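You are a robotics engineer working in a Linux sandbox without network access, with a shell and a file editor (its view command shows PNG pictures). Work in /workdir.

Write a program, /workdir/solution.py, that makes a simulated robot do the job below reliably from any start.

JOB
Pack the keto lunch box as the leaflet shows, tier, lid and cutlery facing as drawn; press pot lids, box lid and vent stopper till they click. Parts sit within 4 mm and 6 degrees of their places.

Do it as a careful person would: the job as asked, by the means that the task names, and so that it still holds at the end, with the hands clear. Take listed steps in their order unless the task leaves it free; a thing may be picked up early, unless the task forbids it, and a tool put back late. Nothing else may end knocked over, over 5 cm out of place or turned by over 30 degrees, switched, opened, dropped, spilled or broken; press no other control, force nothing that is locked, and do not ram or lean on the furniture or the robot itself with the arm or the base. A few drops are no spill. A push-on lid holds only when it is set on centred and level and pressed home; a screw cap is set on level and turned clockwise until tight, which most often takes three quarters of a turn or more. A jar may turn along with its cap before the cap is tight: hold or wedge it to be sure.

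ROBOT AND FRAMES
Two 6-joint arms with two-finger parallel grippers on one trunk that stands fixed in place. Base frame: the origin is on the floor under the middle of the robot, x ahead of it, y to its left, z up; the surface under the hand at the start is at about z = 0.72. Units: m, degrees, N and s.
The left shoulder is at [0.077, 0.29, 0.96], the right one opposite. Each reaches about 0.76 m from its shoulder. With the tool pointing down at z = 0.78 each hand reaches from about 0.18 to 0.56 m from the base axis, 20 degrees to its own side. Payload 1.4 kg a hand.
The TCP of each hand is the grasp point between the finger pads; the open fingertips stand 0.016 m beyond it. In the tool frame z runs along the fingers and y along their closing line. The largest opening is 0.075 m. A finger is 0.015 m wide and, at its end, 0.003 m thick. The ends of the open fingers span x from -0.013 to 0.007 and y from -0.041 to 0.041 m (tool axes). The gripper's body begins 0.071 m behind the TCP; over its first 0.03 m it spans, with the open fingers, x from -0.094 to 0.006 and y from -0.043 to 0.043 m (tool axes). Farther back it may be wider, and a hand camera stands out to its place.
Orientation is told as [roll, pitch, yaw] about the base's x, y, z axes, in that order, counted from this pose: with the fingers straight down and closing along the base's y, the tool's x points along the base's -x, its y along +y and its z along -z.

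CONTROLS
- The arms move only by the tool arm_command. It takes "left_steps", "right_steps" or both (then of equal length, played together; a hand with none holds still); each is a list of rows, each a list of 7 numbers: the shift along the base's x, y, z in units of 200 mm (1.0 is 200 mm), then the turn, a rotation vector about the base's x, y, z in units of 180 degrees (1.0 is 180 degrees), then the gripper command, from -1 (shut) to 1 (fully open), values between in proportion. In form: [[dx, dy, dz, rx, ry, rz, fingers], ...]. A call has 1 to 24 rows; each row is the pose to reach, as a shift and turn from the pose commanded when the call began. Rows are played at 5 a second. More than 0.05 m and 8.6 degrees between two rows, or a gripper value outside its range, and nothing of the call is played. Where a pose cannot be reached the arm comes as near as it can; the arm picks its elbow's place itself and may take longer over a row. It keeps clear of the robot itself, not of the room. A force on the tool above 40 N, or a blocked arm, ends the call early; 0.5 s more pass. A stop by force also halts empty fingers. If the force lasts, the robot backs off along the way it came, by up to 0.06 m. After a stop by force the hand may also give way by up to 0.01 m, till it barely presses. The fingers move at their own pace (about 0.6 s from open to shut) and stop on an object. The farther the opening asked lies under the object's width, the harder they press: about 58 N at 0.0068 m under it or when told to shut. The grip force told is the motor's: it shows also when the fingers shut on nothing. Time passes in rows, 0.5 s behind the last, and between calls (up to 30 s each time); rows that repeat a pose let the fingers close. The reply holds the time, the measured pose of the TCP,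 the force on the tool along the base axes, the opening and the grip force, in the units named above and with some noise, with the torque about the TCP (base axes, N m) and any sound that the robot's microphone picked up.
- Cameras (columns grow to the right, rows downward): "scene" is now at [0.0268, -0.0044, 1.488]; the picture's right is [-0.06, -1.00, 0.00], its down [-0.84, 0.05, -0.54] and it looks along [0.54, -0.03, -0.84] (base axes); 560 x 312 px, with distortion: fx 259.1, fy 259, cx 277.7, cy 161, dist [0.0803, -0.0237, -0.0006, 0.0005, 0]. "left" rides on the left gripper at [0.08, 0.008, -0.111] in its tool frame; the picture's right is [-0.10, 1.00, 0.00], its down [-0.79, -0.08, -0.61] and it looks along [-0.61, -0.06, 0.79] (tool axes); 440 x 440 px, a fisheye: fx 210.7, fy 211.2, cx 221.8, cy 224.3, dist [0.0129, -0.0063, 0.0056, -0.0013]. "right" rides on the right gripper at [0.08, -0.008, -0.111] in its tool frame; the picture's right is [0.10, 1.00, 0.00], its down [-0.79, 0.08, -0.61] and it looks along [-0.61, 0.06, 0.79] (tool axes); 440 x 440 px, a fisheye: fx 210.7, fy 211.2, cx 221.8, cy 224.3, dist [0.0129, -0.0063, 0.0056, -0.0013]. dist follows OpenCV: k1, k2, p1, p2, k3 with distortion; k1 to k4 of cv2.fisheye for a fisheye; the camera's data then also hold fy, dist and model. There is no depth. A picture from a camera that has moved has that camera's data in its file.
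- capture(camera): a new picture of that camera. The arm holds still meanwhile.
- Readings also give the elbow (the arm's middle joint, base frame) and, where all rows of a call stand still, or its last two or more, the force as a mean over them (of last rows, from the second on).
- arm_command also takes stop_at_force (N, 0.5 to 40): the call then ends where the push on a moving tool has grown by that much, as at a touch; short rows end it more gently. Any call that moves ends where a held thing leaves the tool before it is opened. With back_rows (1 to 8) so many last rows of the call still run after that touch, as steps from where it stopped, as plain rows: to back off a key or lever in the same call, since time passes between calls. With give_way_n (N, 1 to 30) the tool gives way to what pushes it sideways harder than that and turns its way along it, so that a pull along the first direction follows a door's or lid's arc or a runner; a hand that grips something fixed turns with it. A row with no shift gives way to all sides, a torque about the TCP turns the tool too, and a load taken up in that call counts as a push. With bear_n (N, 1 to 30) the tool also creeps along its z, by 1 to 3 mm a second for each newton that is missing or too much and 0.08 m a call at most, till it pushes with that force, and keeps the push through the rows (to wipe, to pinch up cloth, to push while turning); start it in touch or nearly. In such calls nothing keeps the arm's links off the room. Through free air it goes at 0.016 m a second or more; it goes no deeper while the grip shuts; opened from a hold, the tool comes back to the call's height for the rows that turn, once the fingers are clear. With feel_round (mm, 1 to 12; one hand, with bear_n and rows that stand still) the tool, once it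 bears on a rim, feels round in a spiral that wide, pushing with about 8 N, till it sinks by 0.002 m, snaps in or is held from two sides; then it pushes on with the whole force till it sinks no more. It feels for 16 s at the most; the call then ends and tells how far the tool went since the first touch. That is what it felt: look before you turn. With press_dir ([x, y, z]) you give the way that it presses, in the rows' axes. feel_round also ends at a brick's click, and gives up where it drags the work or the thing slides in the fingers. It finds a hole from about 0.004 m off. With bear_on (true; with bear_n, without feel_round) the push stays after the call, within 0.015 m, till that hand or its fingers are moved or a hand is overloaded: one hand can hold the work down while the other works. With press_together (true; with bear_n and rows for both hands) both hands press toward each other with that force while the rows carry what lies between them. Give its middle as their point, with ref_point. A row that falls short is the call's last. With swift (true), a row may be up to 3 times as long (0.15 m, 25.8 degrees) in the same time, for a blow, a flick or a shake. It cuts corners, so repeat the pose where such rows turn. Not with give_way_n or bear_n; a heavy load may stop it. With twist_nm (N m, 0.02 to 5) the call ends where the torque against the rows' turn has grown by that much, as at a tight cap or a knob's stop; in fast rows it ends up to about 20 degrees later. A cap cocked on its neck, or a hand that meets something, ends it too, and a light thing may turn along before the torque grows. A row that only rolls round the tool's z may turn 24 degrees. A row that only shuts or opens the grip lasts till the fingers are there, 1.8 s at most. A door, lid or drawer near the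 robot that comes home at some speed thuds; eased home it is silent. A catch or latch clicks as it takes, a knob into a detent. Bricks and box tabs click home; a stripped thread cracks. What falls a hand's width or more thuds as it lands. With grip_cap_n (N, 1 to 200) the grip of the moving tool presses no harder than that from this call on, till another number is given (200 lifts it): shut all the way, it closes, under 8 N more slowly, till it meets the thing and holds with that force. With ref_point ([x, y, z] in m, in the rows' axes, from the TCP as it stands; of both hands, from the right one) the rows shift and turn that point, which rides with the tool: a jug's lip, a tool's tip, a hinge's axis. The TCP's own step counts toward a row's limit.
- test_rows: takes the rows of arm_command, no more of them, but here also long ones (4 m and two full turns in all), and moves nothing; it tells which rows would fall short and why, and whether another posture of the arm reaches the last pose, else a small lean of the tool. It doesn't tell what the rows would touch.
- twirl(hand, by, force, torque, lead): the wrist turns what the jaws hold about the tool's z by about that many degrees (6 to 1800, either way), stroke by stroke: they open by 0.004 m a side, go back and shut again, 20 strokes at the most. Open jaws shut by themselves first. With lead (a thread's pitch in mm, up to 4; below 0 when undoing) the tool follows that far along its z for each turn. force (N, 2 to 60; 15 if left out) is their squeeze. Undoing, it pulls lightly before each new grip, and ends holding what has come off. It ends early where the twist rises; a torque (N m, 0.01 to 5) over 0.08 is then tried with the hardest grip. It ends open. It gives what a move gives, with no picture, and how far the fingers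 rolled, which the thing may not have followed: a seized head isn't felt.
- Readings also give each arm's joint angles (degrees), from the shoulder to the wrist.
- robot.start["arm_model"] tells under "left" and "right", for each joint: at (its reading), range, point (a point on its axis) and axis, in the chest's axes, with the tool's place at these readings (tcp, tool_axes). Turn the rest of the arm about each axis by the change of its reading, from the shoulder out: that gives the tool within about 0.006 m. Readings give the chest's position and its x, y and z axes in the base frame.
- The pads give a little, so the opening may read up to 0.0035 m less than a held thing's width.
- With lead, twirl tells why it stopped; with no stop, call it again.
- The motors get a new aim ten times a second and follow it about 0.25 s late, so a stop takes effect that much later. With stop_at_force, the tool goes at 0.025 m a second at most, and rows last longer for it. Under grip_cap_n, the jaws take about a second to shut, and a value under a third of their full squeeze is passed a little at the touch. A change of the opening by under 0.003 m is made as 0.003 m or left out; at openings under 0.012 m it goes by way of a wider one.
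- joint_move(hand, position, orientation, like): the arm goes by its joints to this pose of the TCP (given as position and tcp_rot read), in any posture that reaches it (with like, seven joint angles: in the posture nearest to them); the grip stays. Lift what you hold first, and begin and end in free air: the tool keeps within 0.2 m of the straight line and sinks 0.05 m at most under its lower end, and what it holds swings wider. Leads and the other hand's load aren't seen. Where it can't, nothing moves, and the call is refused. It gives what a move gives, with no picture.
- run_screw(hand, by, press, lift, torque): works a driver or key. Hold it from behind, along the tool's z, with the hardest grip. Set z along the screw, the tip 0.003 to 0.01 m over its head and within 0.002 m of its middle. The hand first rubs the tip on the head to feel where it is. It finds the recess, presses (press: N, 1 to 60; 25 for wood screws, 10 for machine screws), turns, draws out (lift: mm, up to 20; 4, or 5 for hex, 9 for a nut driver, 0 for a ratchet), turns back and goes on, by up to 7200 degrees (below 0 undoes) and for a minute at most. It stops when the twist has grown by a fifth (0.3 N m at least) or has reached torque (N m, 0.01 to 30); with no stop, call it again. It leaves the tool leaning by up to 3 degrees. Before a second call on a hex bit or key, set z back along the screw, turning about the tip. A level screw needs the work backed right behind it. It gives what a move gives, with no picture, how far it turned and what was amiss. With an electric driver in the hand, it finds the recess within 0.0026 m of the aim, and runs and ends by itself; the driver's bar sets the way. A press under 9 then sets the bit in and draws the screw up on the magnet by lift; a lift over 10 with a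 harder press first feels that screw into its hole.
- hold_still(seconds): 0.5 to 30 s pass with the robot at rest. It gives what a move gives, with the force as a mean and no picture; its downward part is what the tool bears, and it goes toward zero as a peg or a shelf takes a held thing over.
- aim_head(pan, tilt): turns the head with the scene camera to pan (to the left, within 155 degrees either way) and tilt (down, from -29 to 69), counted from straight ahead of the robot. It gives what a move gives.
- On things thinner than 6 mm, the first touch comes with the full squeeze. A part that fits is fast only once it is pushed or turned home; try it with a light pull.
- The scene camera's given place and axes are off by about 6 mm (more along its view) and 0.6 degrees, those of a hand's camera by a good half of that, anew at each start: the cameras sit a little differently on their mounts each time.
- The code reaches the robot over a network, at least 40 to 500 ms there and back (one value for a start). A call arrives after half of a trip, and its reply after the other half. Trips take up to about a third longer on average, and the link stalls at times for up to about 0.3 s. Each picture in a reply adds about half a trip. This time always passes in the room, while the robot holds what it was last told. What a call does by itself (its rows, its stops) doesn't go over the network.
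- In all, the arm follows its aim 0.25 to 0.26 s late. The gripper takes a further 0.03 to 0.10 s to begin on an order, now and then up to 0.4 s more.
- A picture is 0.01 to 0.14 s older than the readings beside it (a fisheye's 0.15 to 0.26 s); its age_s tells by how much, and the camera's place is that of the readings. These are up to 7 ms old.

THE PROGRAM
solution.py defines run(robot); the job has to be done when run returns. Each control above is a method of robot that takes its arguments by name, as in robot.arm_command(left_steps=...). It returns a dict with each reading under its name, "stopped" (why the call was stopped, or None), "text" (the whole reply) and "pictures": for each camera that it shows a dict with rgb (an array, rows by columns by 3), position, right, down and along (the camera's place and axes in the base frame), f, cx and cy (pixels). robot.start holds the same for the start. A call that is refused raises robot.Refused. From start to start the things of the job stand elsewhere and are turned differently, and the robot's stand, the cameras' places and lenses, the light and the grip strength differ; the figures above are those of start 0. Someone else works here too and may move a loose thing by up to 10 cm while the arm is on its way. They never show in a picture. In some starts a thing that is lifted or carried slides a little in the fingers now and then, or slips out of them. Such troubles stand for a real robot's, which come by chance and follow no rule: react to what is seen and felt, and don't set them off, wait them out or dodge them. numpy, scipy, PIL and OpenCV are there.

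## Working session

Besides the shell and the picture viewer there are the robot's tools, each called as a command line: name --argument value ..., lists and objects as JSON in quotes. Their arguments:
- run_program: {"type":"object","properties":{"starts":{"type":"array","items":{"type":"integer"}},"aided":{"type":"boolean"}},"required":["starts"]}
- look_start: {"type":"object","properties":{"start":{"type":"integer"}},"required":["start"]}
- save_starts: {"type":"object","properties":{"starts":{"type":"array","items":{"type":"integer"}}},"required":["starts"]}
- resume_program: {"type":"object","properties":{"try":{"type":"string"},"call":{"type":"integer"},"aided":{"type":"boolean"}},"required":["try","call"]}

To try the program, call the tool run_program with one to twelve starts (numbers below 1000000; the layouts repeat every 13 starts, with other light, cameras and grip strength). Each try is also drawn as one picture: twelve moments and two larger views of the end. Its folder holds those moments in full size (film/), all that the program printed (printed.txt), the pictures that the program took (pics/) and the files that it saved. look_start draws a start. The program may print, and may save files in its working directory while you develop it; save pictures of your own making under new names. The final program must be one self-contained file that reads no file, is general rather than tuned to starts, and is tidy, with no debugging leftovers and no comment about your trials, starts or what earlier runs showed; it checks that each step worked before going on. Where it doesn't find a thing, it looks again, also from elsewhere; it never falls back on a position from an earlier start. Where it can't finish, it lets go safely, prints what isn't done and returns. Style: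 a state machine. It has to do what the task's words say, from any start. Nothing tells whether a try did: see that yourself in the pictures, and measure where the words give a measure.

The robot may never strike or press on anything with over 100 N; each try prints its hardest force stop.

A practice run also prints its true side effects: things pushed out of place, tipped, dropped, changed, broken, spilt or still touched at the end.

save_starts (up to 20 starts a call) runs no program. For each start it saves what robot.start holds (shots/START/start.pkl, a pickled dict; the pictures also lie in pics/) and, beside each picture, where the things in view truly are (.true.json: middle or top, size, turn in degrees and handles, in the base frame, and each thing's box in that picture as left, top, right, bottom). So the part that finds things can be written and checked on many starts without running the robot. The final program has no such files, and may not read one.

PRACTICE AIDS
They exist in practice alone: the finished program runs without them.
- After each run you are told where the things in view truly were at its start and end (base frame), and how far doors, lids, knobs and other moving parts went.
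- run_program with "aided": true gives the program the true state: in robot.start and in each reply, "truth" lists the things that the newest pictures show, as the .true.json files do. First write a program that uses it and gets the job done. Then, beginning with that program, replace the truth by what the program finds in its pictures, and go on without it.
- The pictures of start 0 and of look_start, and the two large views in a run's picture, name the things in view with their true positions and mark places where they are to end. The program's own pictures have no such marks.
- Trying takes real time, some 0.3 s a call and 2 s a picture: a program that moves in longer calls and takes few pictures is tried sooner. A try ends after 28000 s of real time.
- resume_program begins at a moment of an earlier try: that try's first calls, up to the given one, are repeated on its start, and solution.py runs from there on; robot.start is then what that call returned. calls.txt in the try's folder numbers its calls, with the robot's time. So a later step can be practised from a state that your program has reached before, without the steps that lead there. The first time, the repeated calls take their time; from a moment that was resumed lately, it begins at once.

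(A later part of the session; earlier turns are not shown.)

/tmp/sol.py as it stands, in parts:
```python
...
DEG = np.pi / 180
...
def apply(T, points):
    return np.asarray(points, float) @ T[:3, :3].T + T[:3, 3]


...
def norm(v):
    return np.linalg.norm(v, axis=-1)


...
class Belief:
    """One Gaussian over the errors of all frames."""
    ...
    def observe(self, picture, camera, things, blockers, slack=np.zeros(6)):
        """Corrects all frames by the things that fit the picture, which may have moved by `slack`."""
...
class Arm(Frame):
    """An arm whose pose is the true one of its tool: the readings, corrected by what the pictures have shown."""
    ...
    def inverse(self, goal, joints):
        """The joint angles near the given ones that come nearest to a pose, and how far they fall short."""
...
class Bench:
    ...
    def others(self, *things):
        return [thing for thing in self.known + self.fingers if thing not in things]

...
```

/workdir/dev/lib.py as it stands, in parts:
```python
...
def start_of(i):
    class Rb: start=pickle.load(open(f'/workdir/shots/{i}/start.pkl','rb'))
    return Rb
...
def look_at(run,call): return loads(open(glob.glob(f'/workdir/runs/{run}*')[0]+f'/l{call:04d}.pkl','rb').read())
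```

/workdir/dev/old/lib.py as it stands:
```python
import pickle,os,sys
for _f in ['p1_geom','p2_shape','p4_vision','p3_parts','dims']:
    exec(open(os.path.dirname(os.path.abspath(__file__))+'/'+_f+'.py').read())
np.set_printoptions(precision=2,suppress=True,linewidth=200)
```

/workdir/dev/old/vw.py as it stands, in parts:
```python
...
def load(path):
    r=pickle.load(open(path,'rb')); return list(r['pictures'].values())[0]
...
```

```bash
cd /workdir/dev; cat > t9.py <<'E'
from lib import *
import re
R=[]
for r in ('014_start3','014_start5','014_start2','014_start0'):
    rows=[]
    for f in sorted(glob.glob(f'/workdir/runs/{r}/l0*.pkl')):
        c=int(f[-8:-4]); J,st,tr=look_at(r,c); b=J.bench; a=J.arm
        if b.camera is not a.camera or a.side!='right' or c<16 or os.path.exists(f[:-8]+f'{c+1:04d}.pkl'): continue
        w=np.arange(a.index.start,a.index.stop)[a.WOBBLE]; b.belief.cov[w[0],w[0]]+=(.25*DEG)**2
        S=[t for t in b.known if t.parent is not a and t is not J.thing]; b.belief.observe(b.picture,b.camera,S,b.others(*S))
        e=(a.errors[6:].reshape(4,6)*a.factors); cmd=a.inverse(a.aim,a.joints)[0]
        if np.sqrt(b.belief.cov[w[0],w[0]])<.13*DEG: rows.append(((cmd-a.joints)[0]/DEG,(a.wanted-a.joints)[0]/DEG,(e[1,0]+e[3,0])/DEG,st in('pick','align','lower')))
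    A=np.array(rows); A=A[A[:,0].argsort()]; print(r,a.errors[12:18]/DEG); print(A.T)
P=pickle.load(open('probe.pkl','rb'))
for T,q,t in P:
    if 'short' in t:
        print(apply(T,[.08,0,-.111])*1e3,T[:3,3]*1e3,np.degrees(q).round(),re.findall(r'short by ([\d.]+) m and ([\d.]+)',t)[0]) if np.random.rand()<.5 else 0
E
python3 t9.py
```

```text
014_start3 [-0.14 -0.04  0.02 -0.01  0.    0.01]
[[-0.44 -0.42 -0.21 -0.16 -0.13 -0.11 -0.1  -0.07 -0.06 -0.05 -0.05 -0.05 -0.05 -0.04 -0.04 -0.01 -0.    0.01  0.02  0.08  0.09  0.15  0.2   0.23]
 [-0.41 -0.52 -0.21 -0.1  -0.24 -0.12 -0.07 -0.   -0.06 -0.05 -0.05 -0.04 -0.05 -0.02 -0.04 -0.06  0.    0.01 -0.06  0.01  0.01  0.15  0.2   0.23]
 [ 0.    0.39  0.03  0.28  0.1  -0.03 -0.07  0.09  0.05  0.   -0.04  0.07 -0.02  0.02 -0.03 -0.11 -0.01  0.09  0.07 -0.12  0.1  -0.21 -0.16 -0.15]
 [ 0.    0.    0.    1.    0.    1.    1.    0.    0.    1.    0.    0.    1.    0.    1.    1.    1.    1.    1.    1.    1.    0.    0.    0.  ]]
014_start5 [-0.16 -0.03  0.   -0.02 -0.07 -0.02]
[[-0.02 -0.01  0.  ]
 [-0.01 -0.    0.  ]
 [-0.09  0.09 -0.  ]
 [ 0.    1.    1.  ]]
014_start2 [-0.08 -0.03 -0.   -0.01 -0.08 -0.04]
[[-0.24 -0.21 -0.16 -0.07 -0.03 -0.02  0.    0.    0.01  0.01  0.04  0.04  0.05  0.08  0.09  0.1   0.12  0.13  0.27  0.41]
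 [-0.24 -0.22 -0.16 -0.03 -0.01 -0.03  0.09 -0.01  0.01  0.   -0.01  0.04  0.07  0.08  0.09  0.05  0.07  0.12  0.27  0.45]
 [ 0.23  0.23 -0.02 -0.1   0.03  0.04  0.07  0.09  0.11  0.09 -0.09  0.03 -0.05  0.01  0.02  0.05 -0.11  0.03 -0.11  0.01]
 [ 0.    0.    0.    1.    1.    0.    1.    0.    1.    1.    0.    1.    0.    0.    1.    1.    0.    1.    0.    0.  ]]
014_start0 [-0.06 -0.03  0.01 -0.03 -0.07 -0.03]
[[-0.31 -0.16 -0.13 -0.12 -0.11 -0.1  -0.08 -0.05 -0.01  0.02  0.05  0.05  0.06  0.12  0.18  0.18  0.21  0.37]
 [-0.36 -0.16 -0.17 -0.12 -0.11 -0.1  -0.11 -0.05 -0.01  0.03  0.01  0.05 -0.05  0.12  0.07  0.18  0.21  0.22]
 [ 0.18  0.16  0.07  0.16 -0.06  0.45  0.1   0.05  0.03  0.02  0.04  0.2   0.16 -0.05  0.09 -0.2   0.08  0.05]
 [ 0.    1.    0.    0.    0.    0.    1.    1.    1.    0.    1.    1.    1.    1.    0.    0.    0.    0.  ]]
[ 189.87 -128.2   795.72] [ 313.31 -163.81  748.65] [ 37.  21. 147. -10. 117.  48.] ('0.008', '1.0')
[ 152.26 -377.91  832.79] [ 255.87 -300.71  787.78] [-14. -10. 168.  -1.  64. -45.] ('0.029', '9.0')
[ 164.47 -321.    847.83] [ 282.02 -279.05  791.76] [  2.  -7. 163.  -5.  81. -16.] ('0.017', '4.0')
[ 173.93 -344.81  839.53] [ 247.78 -279.61  744.58] [  8.  13. 155.   3.  84. -33.] ('0.017', '4.0')
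[ 152.75 -239.48  846.88] [ 230.66 -285.76  744.36] [  0.  14. 155.   6.  93.  31.] ('0.024', '4.0')
[ 180.66 -191.38  850.29] [ 223.45 -275.85  751.52] [  2.   8. 159.  10.  97.  65.] ('0.017', '5.0')
[ 154.17 -195.14  863.12] [ 239.11 -228.14  761.06] [ 17.  12. 150.  14.  94.  38.] ('0.005', '1.0')
[  98.63 -161.04  847.87] [ 227.64 -162.86  802.33] [ 52.  -9. 161.   5. 117.  47.] ('0.039', '5.0')
[ 141.07 -412.75  847.08] [ 262.31 -417.49  783.84] [-35.   1. 156.  -1.  76. -30.] ('0.018', '3.0')
[ 163.78 -189.64  860.69] [ 246.8  -281.14  801.9 ] [ 17. -11. 159.  18. 116.  62.] ('0.009', '3.0')
[149.8  -78.98 858.78] [ 240.81 -166.21  805.6 ] [ 49.   6. 143.  33. 121.  93.] ('0.018', '4.0')
[ 170.24 -199.87  851.66] [ 252.11 -299.41  805.71] [ 16. -12. 161.  16. 121.  63.] ('0.013', '6.0')
[ 181.87 -275.98  829.96] [ 278.16 -346.02  762.54] [ -8.   6. 159.  -8. 101.  25.] ('0.022', '6.0')
[ 162.56 -209.74  838.57] [ 271.03 -219.81  755.79] [ 22.  12. 152.   1.  98.  26.] ('0.031', '3.0')
[ 179.33 -373.1   841.76] [ 283.93 -363.74  754.06] [-16.  15. 148.   3.  85. -20.] ('0.012', '1.0')
[ 179.91 -354.14  823.73] [ 301.51 -344.88  761.69] [-13.   9. 157. -13.  82. -16.] ('0.022', '4.0')
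```

```bash
cd /workdir/dev; cat > t10.py <<'E'
from lib import *
P=pickle.load(open('probe.pkl','rb')); a=Arm(Belief(),start_of(3),'right'); print(a.pivots*1e3, np.degrees(a.limits).T)
bad=np.array(['short' in t for _,_,t in P]); Q=np.degrees([q for _,q,_ in P]); Ts=[T for T,_,_ in P]
best=[]
for cx in (.06,.08,.1):
  for cz in (-.09,-.11,-.13):
    C=np.array([apply(T,[cx,0,cz]) for T in Ts])
    for z in np.arange(.8,1.0,.02):
      for x in (.04,.06,.077,.1):
        d=norm(C-[x,-.29,z]); best.append(((d[~bad]<d[bad].max()).sum(),cx,cz,round(z,2),x,round(d[bad].max(),3)))
print(sorted(best)[:5])
for k in (0,.2,.3,.4,.5,.6):
    f=Q[:,2]-k*Q[:,3]; print(k,f[bad].min().round(1),(f[~bad]>f[bad].min()).sum(), np.sort(f[bad])[:5])
C=np.array([apply(T,[.08,0,-.111]) for T in Ts])*1e3; o=np.argsort(-Q[:,2])
print([(int(Q[i,2]),int(Q[i,3]),C[i].astype(int).tolist()) for i in o[:70] if not bad[i]][:16])
print([(int(Q[i,2]),int(Q[i,3]),C[i].astype(int).tolist()) for i in o if bad[i]][-12:])
E
python3 t10.py
```

```text
[[  60.  -300.   919.2]
 [  75.6 -312.6  960.1]
 [  93.7 -327.3 1223.1]
 [ 289.6 -486.  1213. ]
 [ 320.3 -510.9 1139.1]
 [ 289.5 -486.2 1103.7]] [[-145.  -85.   42.  -85.    5. -115.]
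 [ 170.  115.  172.   85.  175.  115.]]
[(np.int64(135), 0.06, -0.11, np.float64(0.8), 0.04, np.float64(0.243)), (np.int64(139), 0.06, -0.09, np.float64(0.8), 0.04, np.float64(0.237)), (np.int64(140), 0.06, -0.13, np.float64(0.8), 0.04, np.float64(0.251)), (np.int64(142), 0.06, -0.11, np.float64(0.82), 0.04, np.float64(0.238)), (np.int64(144), 0.06, -0.09, np.float64(0.8), 0.06, np.float64(0.227))]
0 143.2 101 [143.16 144.62 147.38 147.88 148.11]
0.2 136.6 113 [136.57 143.85 144.69 147.37 147.42]
0.3 133.3 123 [133.27 142.19 143.47 146.02 147.07]
0.4 130.0 129 [129.98 139.69 143.09 144.66 146.73]
0.5 126.7 134 [126.68 137.18 142.71 143.3  146.38]
0.6 123.4 141 [123.38 134.68 141.94 142.33 145.63]
[(159, 26, [93, -402, 898]), (158, 31, [171, -369, 892]), (158, 11, [130, -242, 875]), (158, 14, [128, -370, 879]), (157, 0, [209, -255, 846]), (157, 12, [168, -340, 888]), (156, -21, [203, -249, 817]), (156, -6, [190, -300, 847]), (155, -21, [203, -361, 802]), (155, -4, [198, -334, 843]), (155, -12, [224, -229, 812]), (155, -16, [206, -338, 813]), (155, -20, [202, -199, 803]), (154, 39, [150, -207, 917]), (154, 26, [167, -271, 907]), (154, -13, [203, -350, 814])]
[(154, 9, [154, -318, 855]), (153, 8, [156, -193, 860]), (151, 0, [162, -209, 838]), (151, 0, [163, -422, 833]), (151, 9, [135, -397, 860]), (150, 13, [154, -195, 863]), (149, 25, [188, -120, 846]), (148, 3, [179, -373, 841]), (147, 2, [158, -159, 839]), (147, -10, [189, -128, 795]), (144, 3, [185, -384, 833]), (143, 32, [149, -78, 858])]
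```

```bash
cd /workdir/dev; cat >> t10.py <<'E'
im=np.full((700,1500,3),255,np.uint8)
W=np.array([apply(T,[0,0,-.19]) for T in Ts])*1e3
for c,w,b in zip(C,W,bad):
    col=(0,0,255) if b else (0,160,0)
    cv2.circle(im,(int((c[0]-50)*2.5),int((1000-c[2])*2.8)),4,col,-1)
    if c[2]<872: cv2.circle(im,(750+int((c[0]-50)*2.5),int(-c[1]*1.15)),4,col,-1)
for x in range(50,350,50): cv2.putText(im,str(x),(int((x-50)*2.5),690),0,.5,0); cv2.putText(im,str(x),(750+int((x-50)*2.5),690),0,.5,0)
for z in range(800,1000,25): cv2.putText(im,str(z),(0,int((1000-z)*2.8)),0,.5,0)
for y in range(100,600,100): cv2.putText(im,str(-y),(750,int(y*1.15)),0,.5,0)
cv2.imwrite('/workdir/v/a.png',im)
E
python3 t10.py >/dev/null
```

```text
(no output)
```

View /workdir/v/a.png

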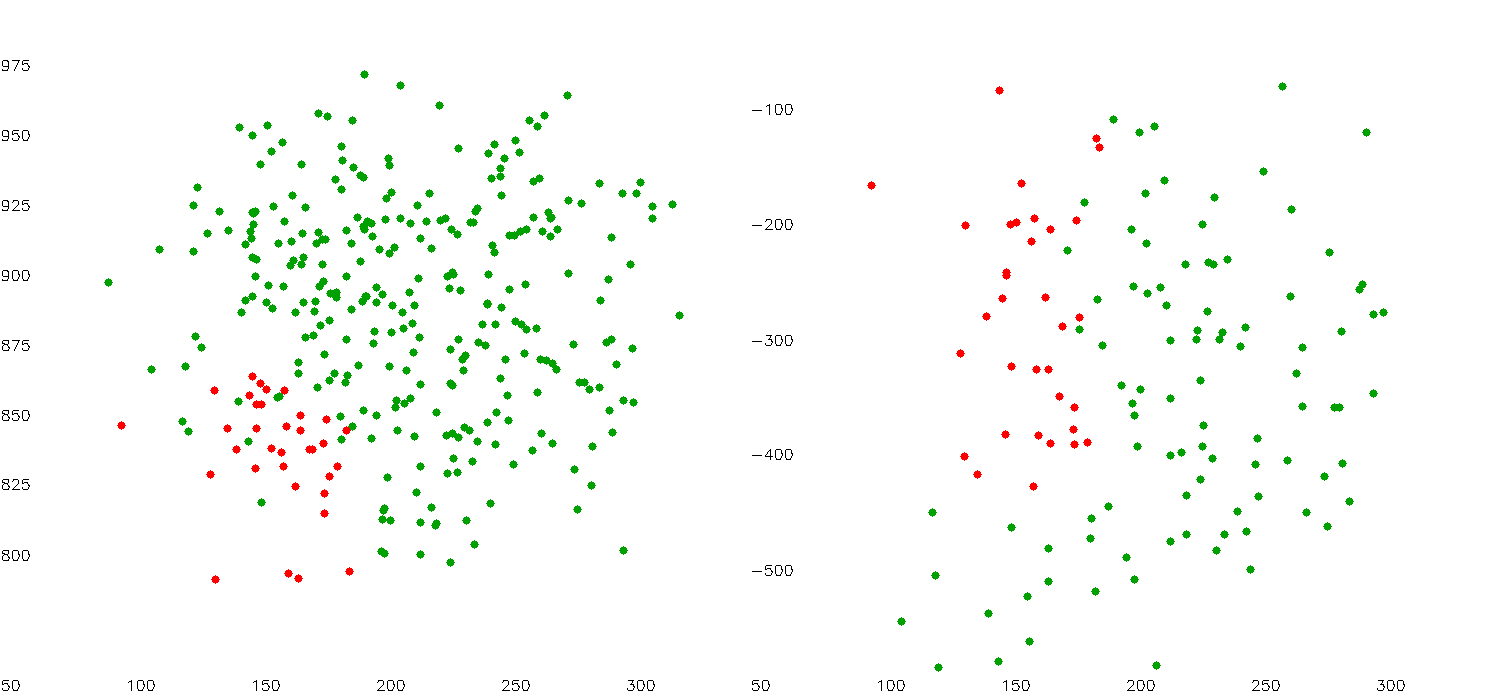

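```bash
cd /workdir && wc -l src/*.py dev/*.py
```

```text
    96 src/10_geom.py
   183 src/20_shape.py
    76 src/30_parts.py
   138 src/40_picture.py
   139 src/50_belief.py
   217 src/60_arm.py
    47 src/65_steps.py
   161 src/70_eyes.py
   305 src/80_job.py
    72 dev/ba.py
    14 dev/ex_dither.py
    41 dev/ex_geo.py
    20 dev/ex_probe.py
   105 dev/hook.py
    95 dev/lib.py
    10 dev/mk.py
    27 dev/mkviews.py
     1 dev/opt.py
     7 dev/ov.py
    13 dev/t1.py
    26 dev/t10.py
    24 dev/t2.py
    11 dev/t3.py
     3 dev/t4.py
    15 dev/t5.py
    12 dev/t6.py
     9 dev/t7.py
    12 dev/t8.py
    17 dev/t9.py
  1896 total
```

```bash
cd /workdir && cat src/10_geom.py src/20_shape.py src/30_parts.py
```

```text
"""Packs the keto lunch box.

Every part is a model whose edges are fitted to the pictures. One Kalman filter holds the parts' poses and the
errors of the arms and cameras. A state machine takes the parts in the leaflet's order, and checks each step.
"""
from types import SimpleNamespace

import cv2
import numpy as np
from scipy.linalg import block_diag
from scipy.spatial import ConvexHull
from scipy.spatial.transform import Rotation

MM = 0.001
DEG = np.pi / 180
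X, Y, Z = np.eye(3)
TABLE = 0.72


# ---------------------------------------------------------------- poses

def rot(vector):
    """Rotation matrix of a rotation vector."""
    return cv2.Rodrigues(np.asarray(vector, float))[0]


def rotvec(matrix):
    return Rotation.from_matrix(matrix[:3, :3]).as_rotvec()


def pose(position=(0, 0, 0), rotation=None, yaw=0.0):
    T = np.eye(4)
    T[:3, :3] = rot(Z * yaw * DEG) if rotation is None else rotation
    T[:3, 3] = position
    return T


def inv(T):
    return pose(-T[:3, :3].T @ T[:3, 3], T[:3, :3].T)


def apply(T, points):
    return np.asarray(points, float) @ T[:3, :3].T + T[:3, 3]


def twist(d):
    """The pose of a small shift d[:3] and turn d[3:]."""
    return pose(d[:3], rot(d[3:]))


def untwist(T):
    return np.r_[T[:3, 3], rotvec(T)]


def adjoint(T):
    R = T[:3, :3]
    return np.block([[R, np.cross(T[:3, 3], R.T).T], [0 * R, R]])


def shifted(T, shift):
    return pose(T[:3, 3] + shift, T[:3, :3])


def yaw_of(T):
    return np.arctan2(T[1, 0], T[0, 0]) / DEG


def tilt_of(T):
    return np.arccos(np.clip(T[2, 2], -1, 1)) / DEG


def wrap(angle, period=360):
    return (angle + period / 2) % period - period / 2


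def norm(v):
    return np.linalg.norm(v, axis=-1)


def unit(v):
    return v / (norm(v)[..., None] + 1e-12)


def dot(a, b):
    return (a * b).sum(-1)


def tool(yaw, lean=0.0, roll=0.0):
    """Tool axes with the fingers down, their tips leaning by `lean` toward the heading `yaw`."""
    turn = Rotation.from_euler("xyz", [roll, -lean, yaw], degrees=True).as_matrix()
    return turn @ np.diag([-1.0, 1.0, -1.0])


def spread(flat, height=0.0, tilt=0.0, yaw=0.0):
    """Standard deviations of a pose, from millimetres and degrees."""
    return np.array([flat * MM, flat * MM, height * MM, tilt * DEG, tilt * DEG, yaw * DEG])
# ---------------------------------------------------------------- shapes

COLOURS = dict(  # hue, saturation and its spread, brightness beside that of the table
    teal=(179, 0.60, 0.13, 0.60), yellow=(53, 0.66, 0.12, 1.25), lime=(73, 0.57, 0.10, 0.90),
    orange=(26, 0.66, 0.08, 1.25), red=(0, 0.74, 0.08, 1.00), blue=(205, 0.54, 0.10, 1.20),
    egg=(28, 0.47, 0.05, 0.95), wood=(37, 0.34, 0.05, 0.95), white=(32, 0.11, 0.06, 1.10),
    grey=(0, 0.00, 0.06, 0.52), black=(0, 0.00, 0.06, 0.30), purple=(295, 0.45, 0.13, 0.48),
    pink=(349, 0.50, 0.09, 0.75), ochre=(47, 0.62, 0.14, 0.62))
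COLOURS = {name: np.array([np.cos(hue * DEG), np.sin(hue * DEG), saturation, width, np.log(180 * brightness)])
           for name, (hue, saturation, width, brightness) in COLOURS.items()}


def tones(rgb, colour):
    """By how many spreads pixels differ from a colour in saturation, hue and brightness."""
    (r, g, b), (cos, sin, saturation, width, usual) = np.moveaxis(rgb, -1, 0), np.moveaxis(colour, -1, 0)
    top = rgb.max(-1) + 8
    u, v = (r - (g + b) / 2) / top, 0.866 * (g - b) / top
    return np.stack([(u * cos + v * sin - saturation) / width, (v * cos - u * sin) / 0.06,
                     (np.log(top) - usual) / 0.3], -1)


class Shape:
    """A thing's edges, for fitting it to pictures, and its convex solids. It is built in millimetres."""

    def __init__(self, colour, step=5, period=180):
        self.colour = self.paint = COLOURS[colour]
        self.step, self.period = step, period  # the period is the turn after which it looks the same; 0 if round
        self.edges = np.zeros((0, 19))  # point, tangent, the two faces' normals, radius, inner, colour
        self.rounds = np.zeros((0, 4))  # radius, height and normal of a turned surface
        self.solids = []
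        self.corners = np.zeros((0, 3))

    def painted(self, colour):
        self.paint = COLOURS[colour]
        return self

    def add(self, points, tangent, first, second, radius=0.0, inner=False):
        columns = points * MM, tangent, first, second, [radius * MM, inner], self.paint
        self.edges = np.vstack([self.edges, np.hstack([v + np.zeros((len(points), 1)) for v in columns])])
        return self

    def steps(self, length):
        count = max(1, int(round(length / self.step)))
        return (np.arange(count) + 0.5) / count

    def line(self, a, b, first, second, **kind):
        a, b = np.array(a, float), np.array(b, float)
        return self.add(a + self.steps(norm(b - a))[:, None] * (b - a), unit(b - a), first, second, **kind)

    def solid(self, points):
        points = np.asarray(points, float) * MM
        planes = np.unique(ConvexHull(points).equations.round(6), axis=0)
        middle = (points.min(0) + points.max(0)) / 2
        self.solids.append((planes, middle, norm(points - middle).max()))
        self.corners = np.vstack([self.corners, points])
        self.low, self.high = self.corners.min(0), self.corners.max(0)
        self.middle, self.reach = (self.low + self.high) / 2, norm(self.high - self.low) / 2
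        self.small = self.reach < 0.07
        return self

    def outline(self, sx, sy, corner):
        """Points and outward normals round a rectangle with rounded corners."""
        points, normals = [], []
        for k in range(4):
            out, along = rot(Z * k * np.pi / 2).T[:2]
            a, b = ((sx, sy) if k % 2 == 0 else (sy, sx)) / np.array(2.0) - corner
            for t in self.steps(2 * b) if b > 0.5 else ():
                points.append(out * (a + corner) + along * b * (2 * t - 1))
                normals.append(out)
            for t in self.steps(corner * np.pi / 2) * np.pi / 2 if corner > 1 else ():
                normals.append(out * np.cos(t) + along * np.sin(t))
                points.append(out * a + along * b + corner * normals[-1])
        return np.array(points), np.array(normals)

    def loop(self, sx, sy, corner, z, at=(0, 0), up=1, out=1, radius=0.0, slope=0.0, **kind):
        """The edge between a level face (looking up or down) and a wall (looking out or in)."""
        points, normals = self.outline(sx, sy, corner)
        wall = unit(out * normals + slope * Z)
        points = points + [*at, z] - radius * (wall + up * Z)
        return self.add(points, np.cross(Z, normals), up * Z, wall, radius, **kind)

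    def ring(self, r, z, **kind):
        return self.loop(2 * r, 2 * r, r, z, **kind)

    def posts(self, sx, sy, corner, z0, z1, at=(0, 0), **kind):
        for i in (-1, 1):
            for j in (-1, 1):
                foot = at[0] + i * (sx / 2 - corner), at[1] + j * (sy / 2 - corner)
                self.line([*foot, z0], [*foot, z1], i * X, j * Y, radius=corner, **kind)
        return self

    def slab(self, sx, sy, z0, z1, at=(0, 0), cut=0.0):
        plan = [(i * (sx / 2 - a), j * (sy / 2 - b)) for i in (-1, 1) for j in (-1, 1) for a, b in ((0, cut), (cut, 0))]
        return self.solid([(at[0] + x, at[1] + y, z) for x, y in plan for z in (z0, z1)])

    def block(self, sx, sy, z0, z1, at=(0, 0), corner=0.0, bevel=0.0, foot=True, inner=False):
        self.loop(sx, sy, corner, z1, at, radius=bevel, inner=inner)
        if foot:
            self.loop(sx, sy, corner, z0, at, up=-1, radius=bevel, inner=inner)
        if not inner:
            self.posts(sx, sy, corner, z0 + bevel, z1 - bevel, at)
        return self.slab(sx, sy, z0, z1, at, cut=0.6 * corner)

    def collar(self, bore, r, z0, z1, at, **kind):
        for out, size in (-1, bore), (1, r):
            self.ring(size, z1, at=at, out=out, **kind).ring(size, z0, at=at, out=out, up=-1, **kind)
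        return self

    def plate(self, half, z0, z1):
        """A flat piece whose outline is the given line and its mirror image."""
        for side in (-1, 1):
            for (x0, y0), (x1, y1) in zip(half, half[1:]):
                wall = unit(np.array([y0 - y1, side * (x1 - x0), 0]))
                for z, up in (z0, -Z), (z1, Z):
                    self.line([x0, side * y0, z], [x1, side * y1, z], up, wall)
        return self.solid([(x, side * y, z) for x, y in half for side in (-1, 1) for z in (z0, z1)])

    def tub(self, sx, sy, corner, wall, z0, floor, z1):
        self.loop(sx, sy, corner, z1).loop(sx, sy, corner, z0, up=-1).posts(sx, sy, corner, z0, z1)
        for side in (-1, 1):
            self.slab(wall, sy - corner, z0, z1, (side * (sx - wall) / 2, 0))
            self.slab(sx - corner, wall, z0, z1, (0, side * (sy - wall) / 2))
        return self.slab(sx, sy, z0, floor, cut=0.6 * corner)

    def turned(self, profile):
        """A surface of revolution through the (radius, height) pairs, from the foot up."""
        profile = np.array(profile, float)
        for a, b in zip(profile, profile[1:]):
            normal = unit(np.array([b[1] - a[1], a[0] - b[0]]))
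            rows = [np.r_[(a + t * (b - a)) * MM, normal] for t in self.steps(norm(b - a))]
            self.rounds = np.vstack([self.rounds, rows])
        rough = profile[::max(1, len(profile) // 6)].tolist() + profile[-1:].tolist()
        angles = np.arange(12) * np.pi / 6
        return self.solid([(r * np.cos(t), r * np.sin(t), z) for r, z in rough for t in angles])

    def cone(self, r0, r1, z0, z1, bevel=0.0):
        slope = (r0 - r1) / (z1 - z0)
        self.ring(r1, z1, slope=slope, radius=bevel).ring(r0, z0, up=-1, slope=slope, radius=bevel)
        return self.turned([(r0, z0 + bevel), (r1, z1 - bevel)])

    def contour(self, eye):
        """Points and tangents of all edges, the way out of the thing at each (or to the lit side, at an inner
        edge), its colour, whether it is an inner edge, and whether it shows from `eye`."""
        E = self.edges
        point, tangent, first, second, radius = E[:, :3], E[:, 3:6], E[:, 6:9], E[:, 9:12], E[:, 12:13]
        view = eye - point
        view -= dot(view, tangent)[:, None] * tangent
        faces = np.c_[dot(view, first), dot(view, second)] > radius
        rim = faces[:, 0] != faces[:, 1]
        across = np.cross(tangent, unit(view))
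        across *= np.sign(dot(across, first + second))[:, None]
        out = np.where(rim[:, None], unit(across + view * radius / dot(view, view)[:, None]), unit(first + second))
        inner = E[:, 13] > 0
        across *= np.where(inner & (first[:, 2] * dot(across, second) > 0), -1, 1)[:, None]
        found = [(point + radius * out, tangent, across, E[:, 14:], inner, rim | (faces.all(1) & inner))]
        r, z, nr, nz = self.rounds.T
        cosine = (nr * r + nz * (z - eye[2])) / (nr * np.hypot(*eye[:2]) + 1e-12)
        for side in (-1, 1) if len(r) else ():
            angle = np.arctan2(eye[1], eye[0]) + side * np.arccos(np.clip(cosine, -1, 1))
            c, s = np.cos(angle), np.sin(angle)
            point, normal = np.c_[r * c, r * s, z], np.c_[nr * c, nr * s, nz]
            found.append((point, unit(np.cross(normal, eye - point)), normal, np.tile(self.colour, (len(r), 1)),
                          r < 0, abs(cosine) < 1))
        return [np.concatenate(column) for column in zip(*found)]

    def hides(self, eye, points, margin=0.0):
        """Which of the points lie behind this shape, grown by `margin`."""
        hidden = np.zeros(len(points), bool)
        rays = points - eye
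        lengths = dot(rays, rays)
        for planes, middle, reach in self.solids:
            nearest = np.clip(rays @ (middle - eye) / lengths, 0, 1)[:, None] * rays + eye - middle
            near = np.flatnonzero((dot(nearest, nearest) < (reach + max(0, 2 * margin)) ** 2) & ~hidden)
            if len(near):
                rate = rays[near] @ planes[:, :3].T
                when = (margin - planes[:, 3] - planes[:, :3] @ eye) / np.where(abs(rate) < 1e-12, 1e-12, rate)
                enter = np.where(rate <= -1e-12, when, 0).max(1)
                hidden[near] = enter < np.where(rate > -1e-12, when, 1).min(1).clip(max=1)
        return hidden

    def gap(self, points):
        """How far the nearest of the points stays off this shape, or a little less."""
        return min((points @ planes[:, :3].T + planes[:, 3]).max(1).min() for planes, _, _ in self.solids)
# ---------------------------------------------------------------- the parts

def finger_shape(side):
    shape = Shape("black", 3)
    inner = np.array([(4.9, -1, 13.3), (-7.4, -1.1, 8.4), (-37.6, 0.9, -22.6), (-50, 2, -35)]) * [1, side, 1]
    outer = np.array([(7.3, 1.6, 14), (6.8, 6.7, -12.6), (7.1, 14.6, -32.6), (7.2, 21.3, -48.6)]) * [1, side, 1]
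    for i in range(3):
        shape.line(inner[i], inner[i + 1], -side * Y, unit(Z - X))
        shape.line(outer[i], outer[i + 1], X, unit(side * Y + 0.4 * Z))
    shape.line(inner[0], outer[0], X, Z)
    knuckle = [(-27, 0, -12.6), (-27, side * 4, -12.6), (7, 0, -12.6), outer[1]]
    shape.solid([inner[0], inner[1], outer[0]] + knuckle)
    return shape.solid(knuckle + [outer[3]] + [(x, side * y, -70) for x in (7, -80) for y in (2, 23)])


def box_shape():
    shape = Shape("teal", period=360).tub(245, 155.4, 10, 2.8, 0, 2.2, 70.5)
    shape.loop(239.4, 149.8, 7.3, 70.5, out=-1, inner=True)
    for side in (-1, 1):
        shape.collar(20.8, 24.4, 2.2, 8.3, (-80.3, 36 * side), inner=True)
    shape.painted("white")
    for side in (-1, 1):
        shape.line([-31, -78, 35 + 9 * side], [31, -78, 35 + 9 * side], -Y, Y + 1e-3 * side * Z)
    return shape


def tier_shape():
    shape = Shape("white", period=360).tub(246, 156, 11.3, 3, 4.6, 7.4, 46.8)
    for x, colour in (-78, "purple"), (0, "pink"), (78, "yellow"):
        shape.painted(colour).collar(20, 24.7, 7.4, 11.5, (x, 0))
    return shape


def lid_shape():
    shape = Shape("teal", period=360).block(245.2, 155, 5, 8.3, corner=10.4)
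    shape.block(58.5, 11.6, 8.3, 27.6, inner=True).collar(6.6, 10.4, 8.3, 15.3, (95.2, 0), inner=True)
    shape.slab(20, 20, 8.3, 15.3, (95.2, 0), cut=6)
    for y in (-46, 46):
        for side in (-1, 1):
            shape.block(2.3, 13.2, 8.3, 20, (69 * side, y), inner=True)
            for x in (-52, 8):
                shape.block(5.3, 2.8, 8.3, 22, (x, y + 8.3 * side), inner=True)
    return shape


def cradle_shape():
    shape = Shape("yellow", 4).block(65.6, 135.6, 0, 10.8).block(38.6, 5.1, 10.8, 46.5, foot=False)
    return shape.ring(16.4, 10.8, at=(0, -36), out=-1).ring(16.4, 10.8, at=(0, 36), out=-1)


def egg_shape():
    t = np.linspace(0.25, np.pi, 30)
    return Shape("egg", 3, 0).turned(np.c_[21.2 * np.sin(t), 24.2 - np.cos(t) * np.where(t < np.pi / 2, 24.2, 30.2)])


def cutlery_shape(colour, head, z0, z1):
    return Shape(colour, 3, 360).plate([(-64.3, 0), (-64.3, 5.1), (21, 5.1)], 0.5, 6.9).plate(head, z0, z1)


def cup_shape(colour):
    return Shape(colour, 3, 0).cone(17.7, 25.9, 0, 26.8)


BOWL = np.linspace(0.4, np.pi, 16)
SHAPES = {
    "box": box_shape(), "lid": lid_shape(), "tier": tier_shape(), "cradle": cradle_shape(),
    "ice pack": Shape("blue", 4).block(49.2, 134.4, 0, 17, corner=6, bevel=3.8),
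    "divider": Shape("lime", 4).block(147.3, 2.8, 0, 53).block(34.4, 2.8, 53, 58.8, foot=False),
    "fork": cutlery_shape("lime", [(19, 5), (32, 12.2), (65, 10.8)], 4.2, 4.7),
    "spoon": cutlery_shape("orange", np.c_[42.7 - 22.4 * np.cos(BOWL), 14.5 * np.sin(BOWL)], 6.1, 6.6),
    "pot": Shape("white", 3, 0).cone(19.7, 22, 0, 39.4),
    "pot lid": Shape("orange", 3, 0).cone(24.4, 24.4, 0, 9.6),
    "egg": egg_shape(),
    "cheese": Shape("red", 3, 0).cone(21.6, 21.6, 0, 17.4, 2.4),
    "olive cup": cup_shape("pink"), "almond cup": cup_shape("purple"), "blueberry cup": cup_shape("ochre"),
    "stopper": Shape("yellow", 2, 0).cone(10.6, 10.6, 6.1, 15.9).slab(10, 10, 0, 6.1, cut=3)}
```

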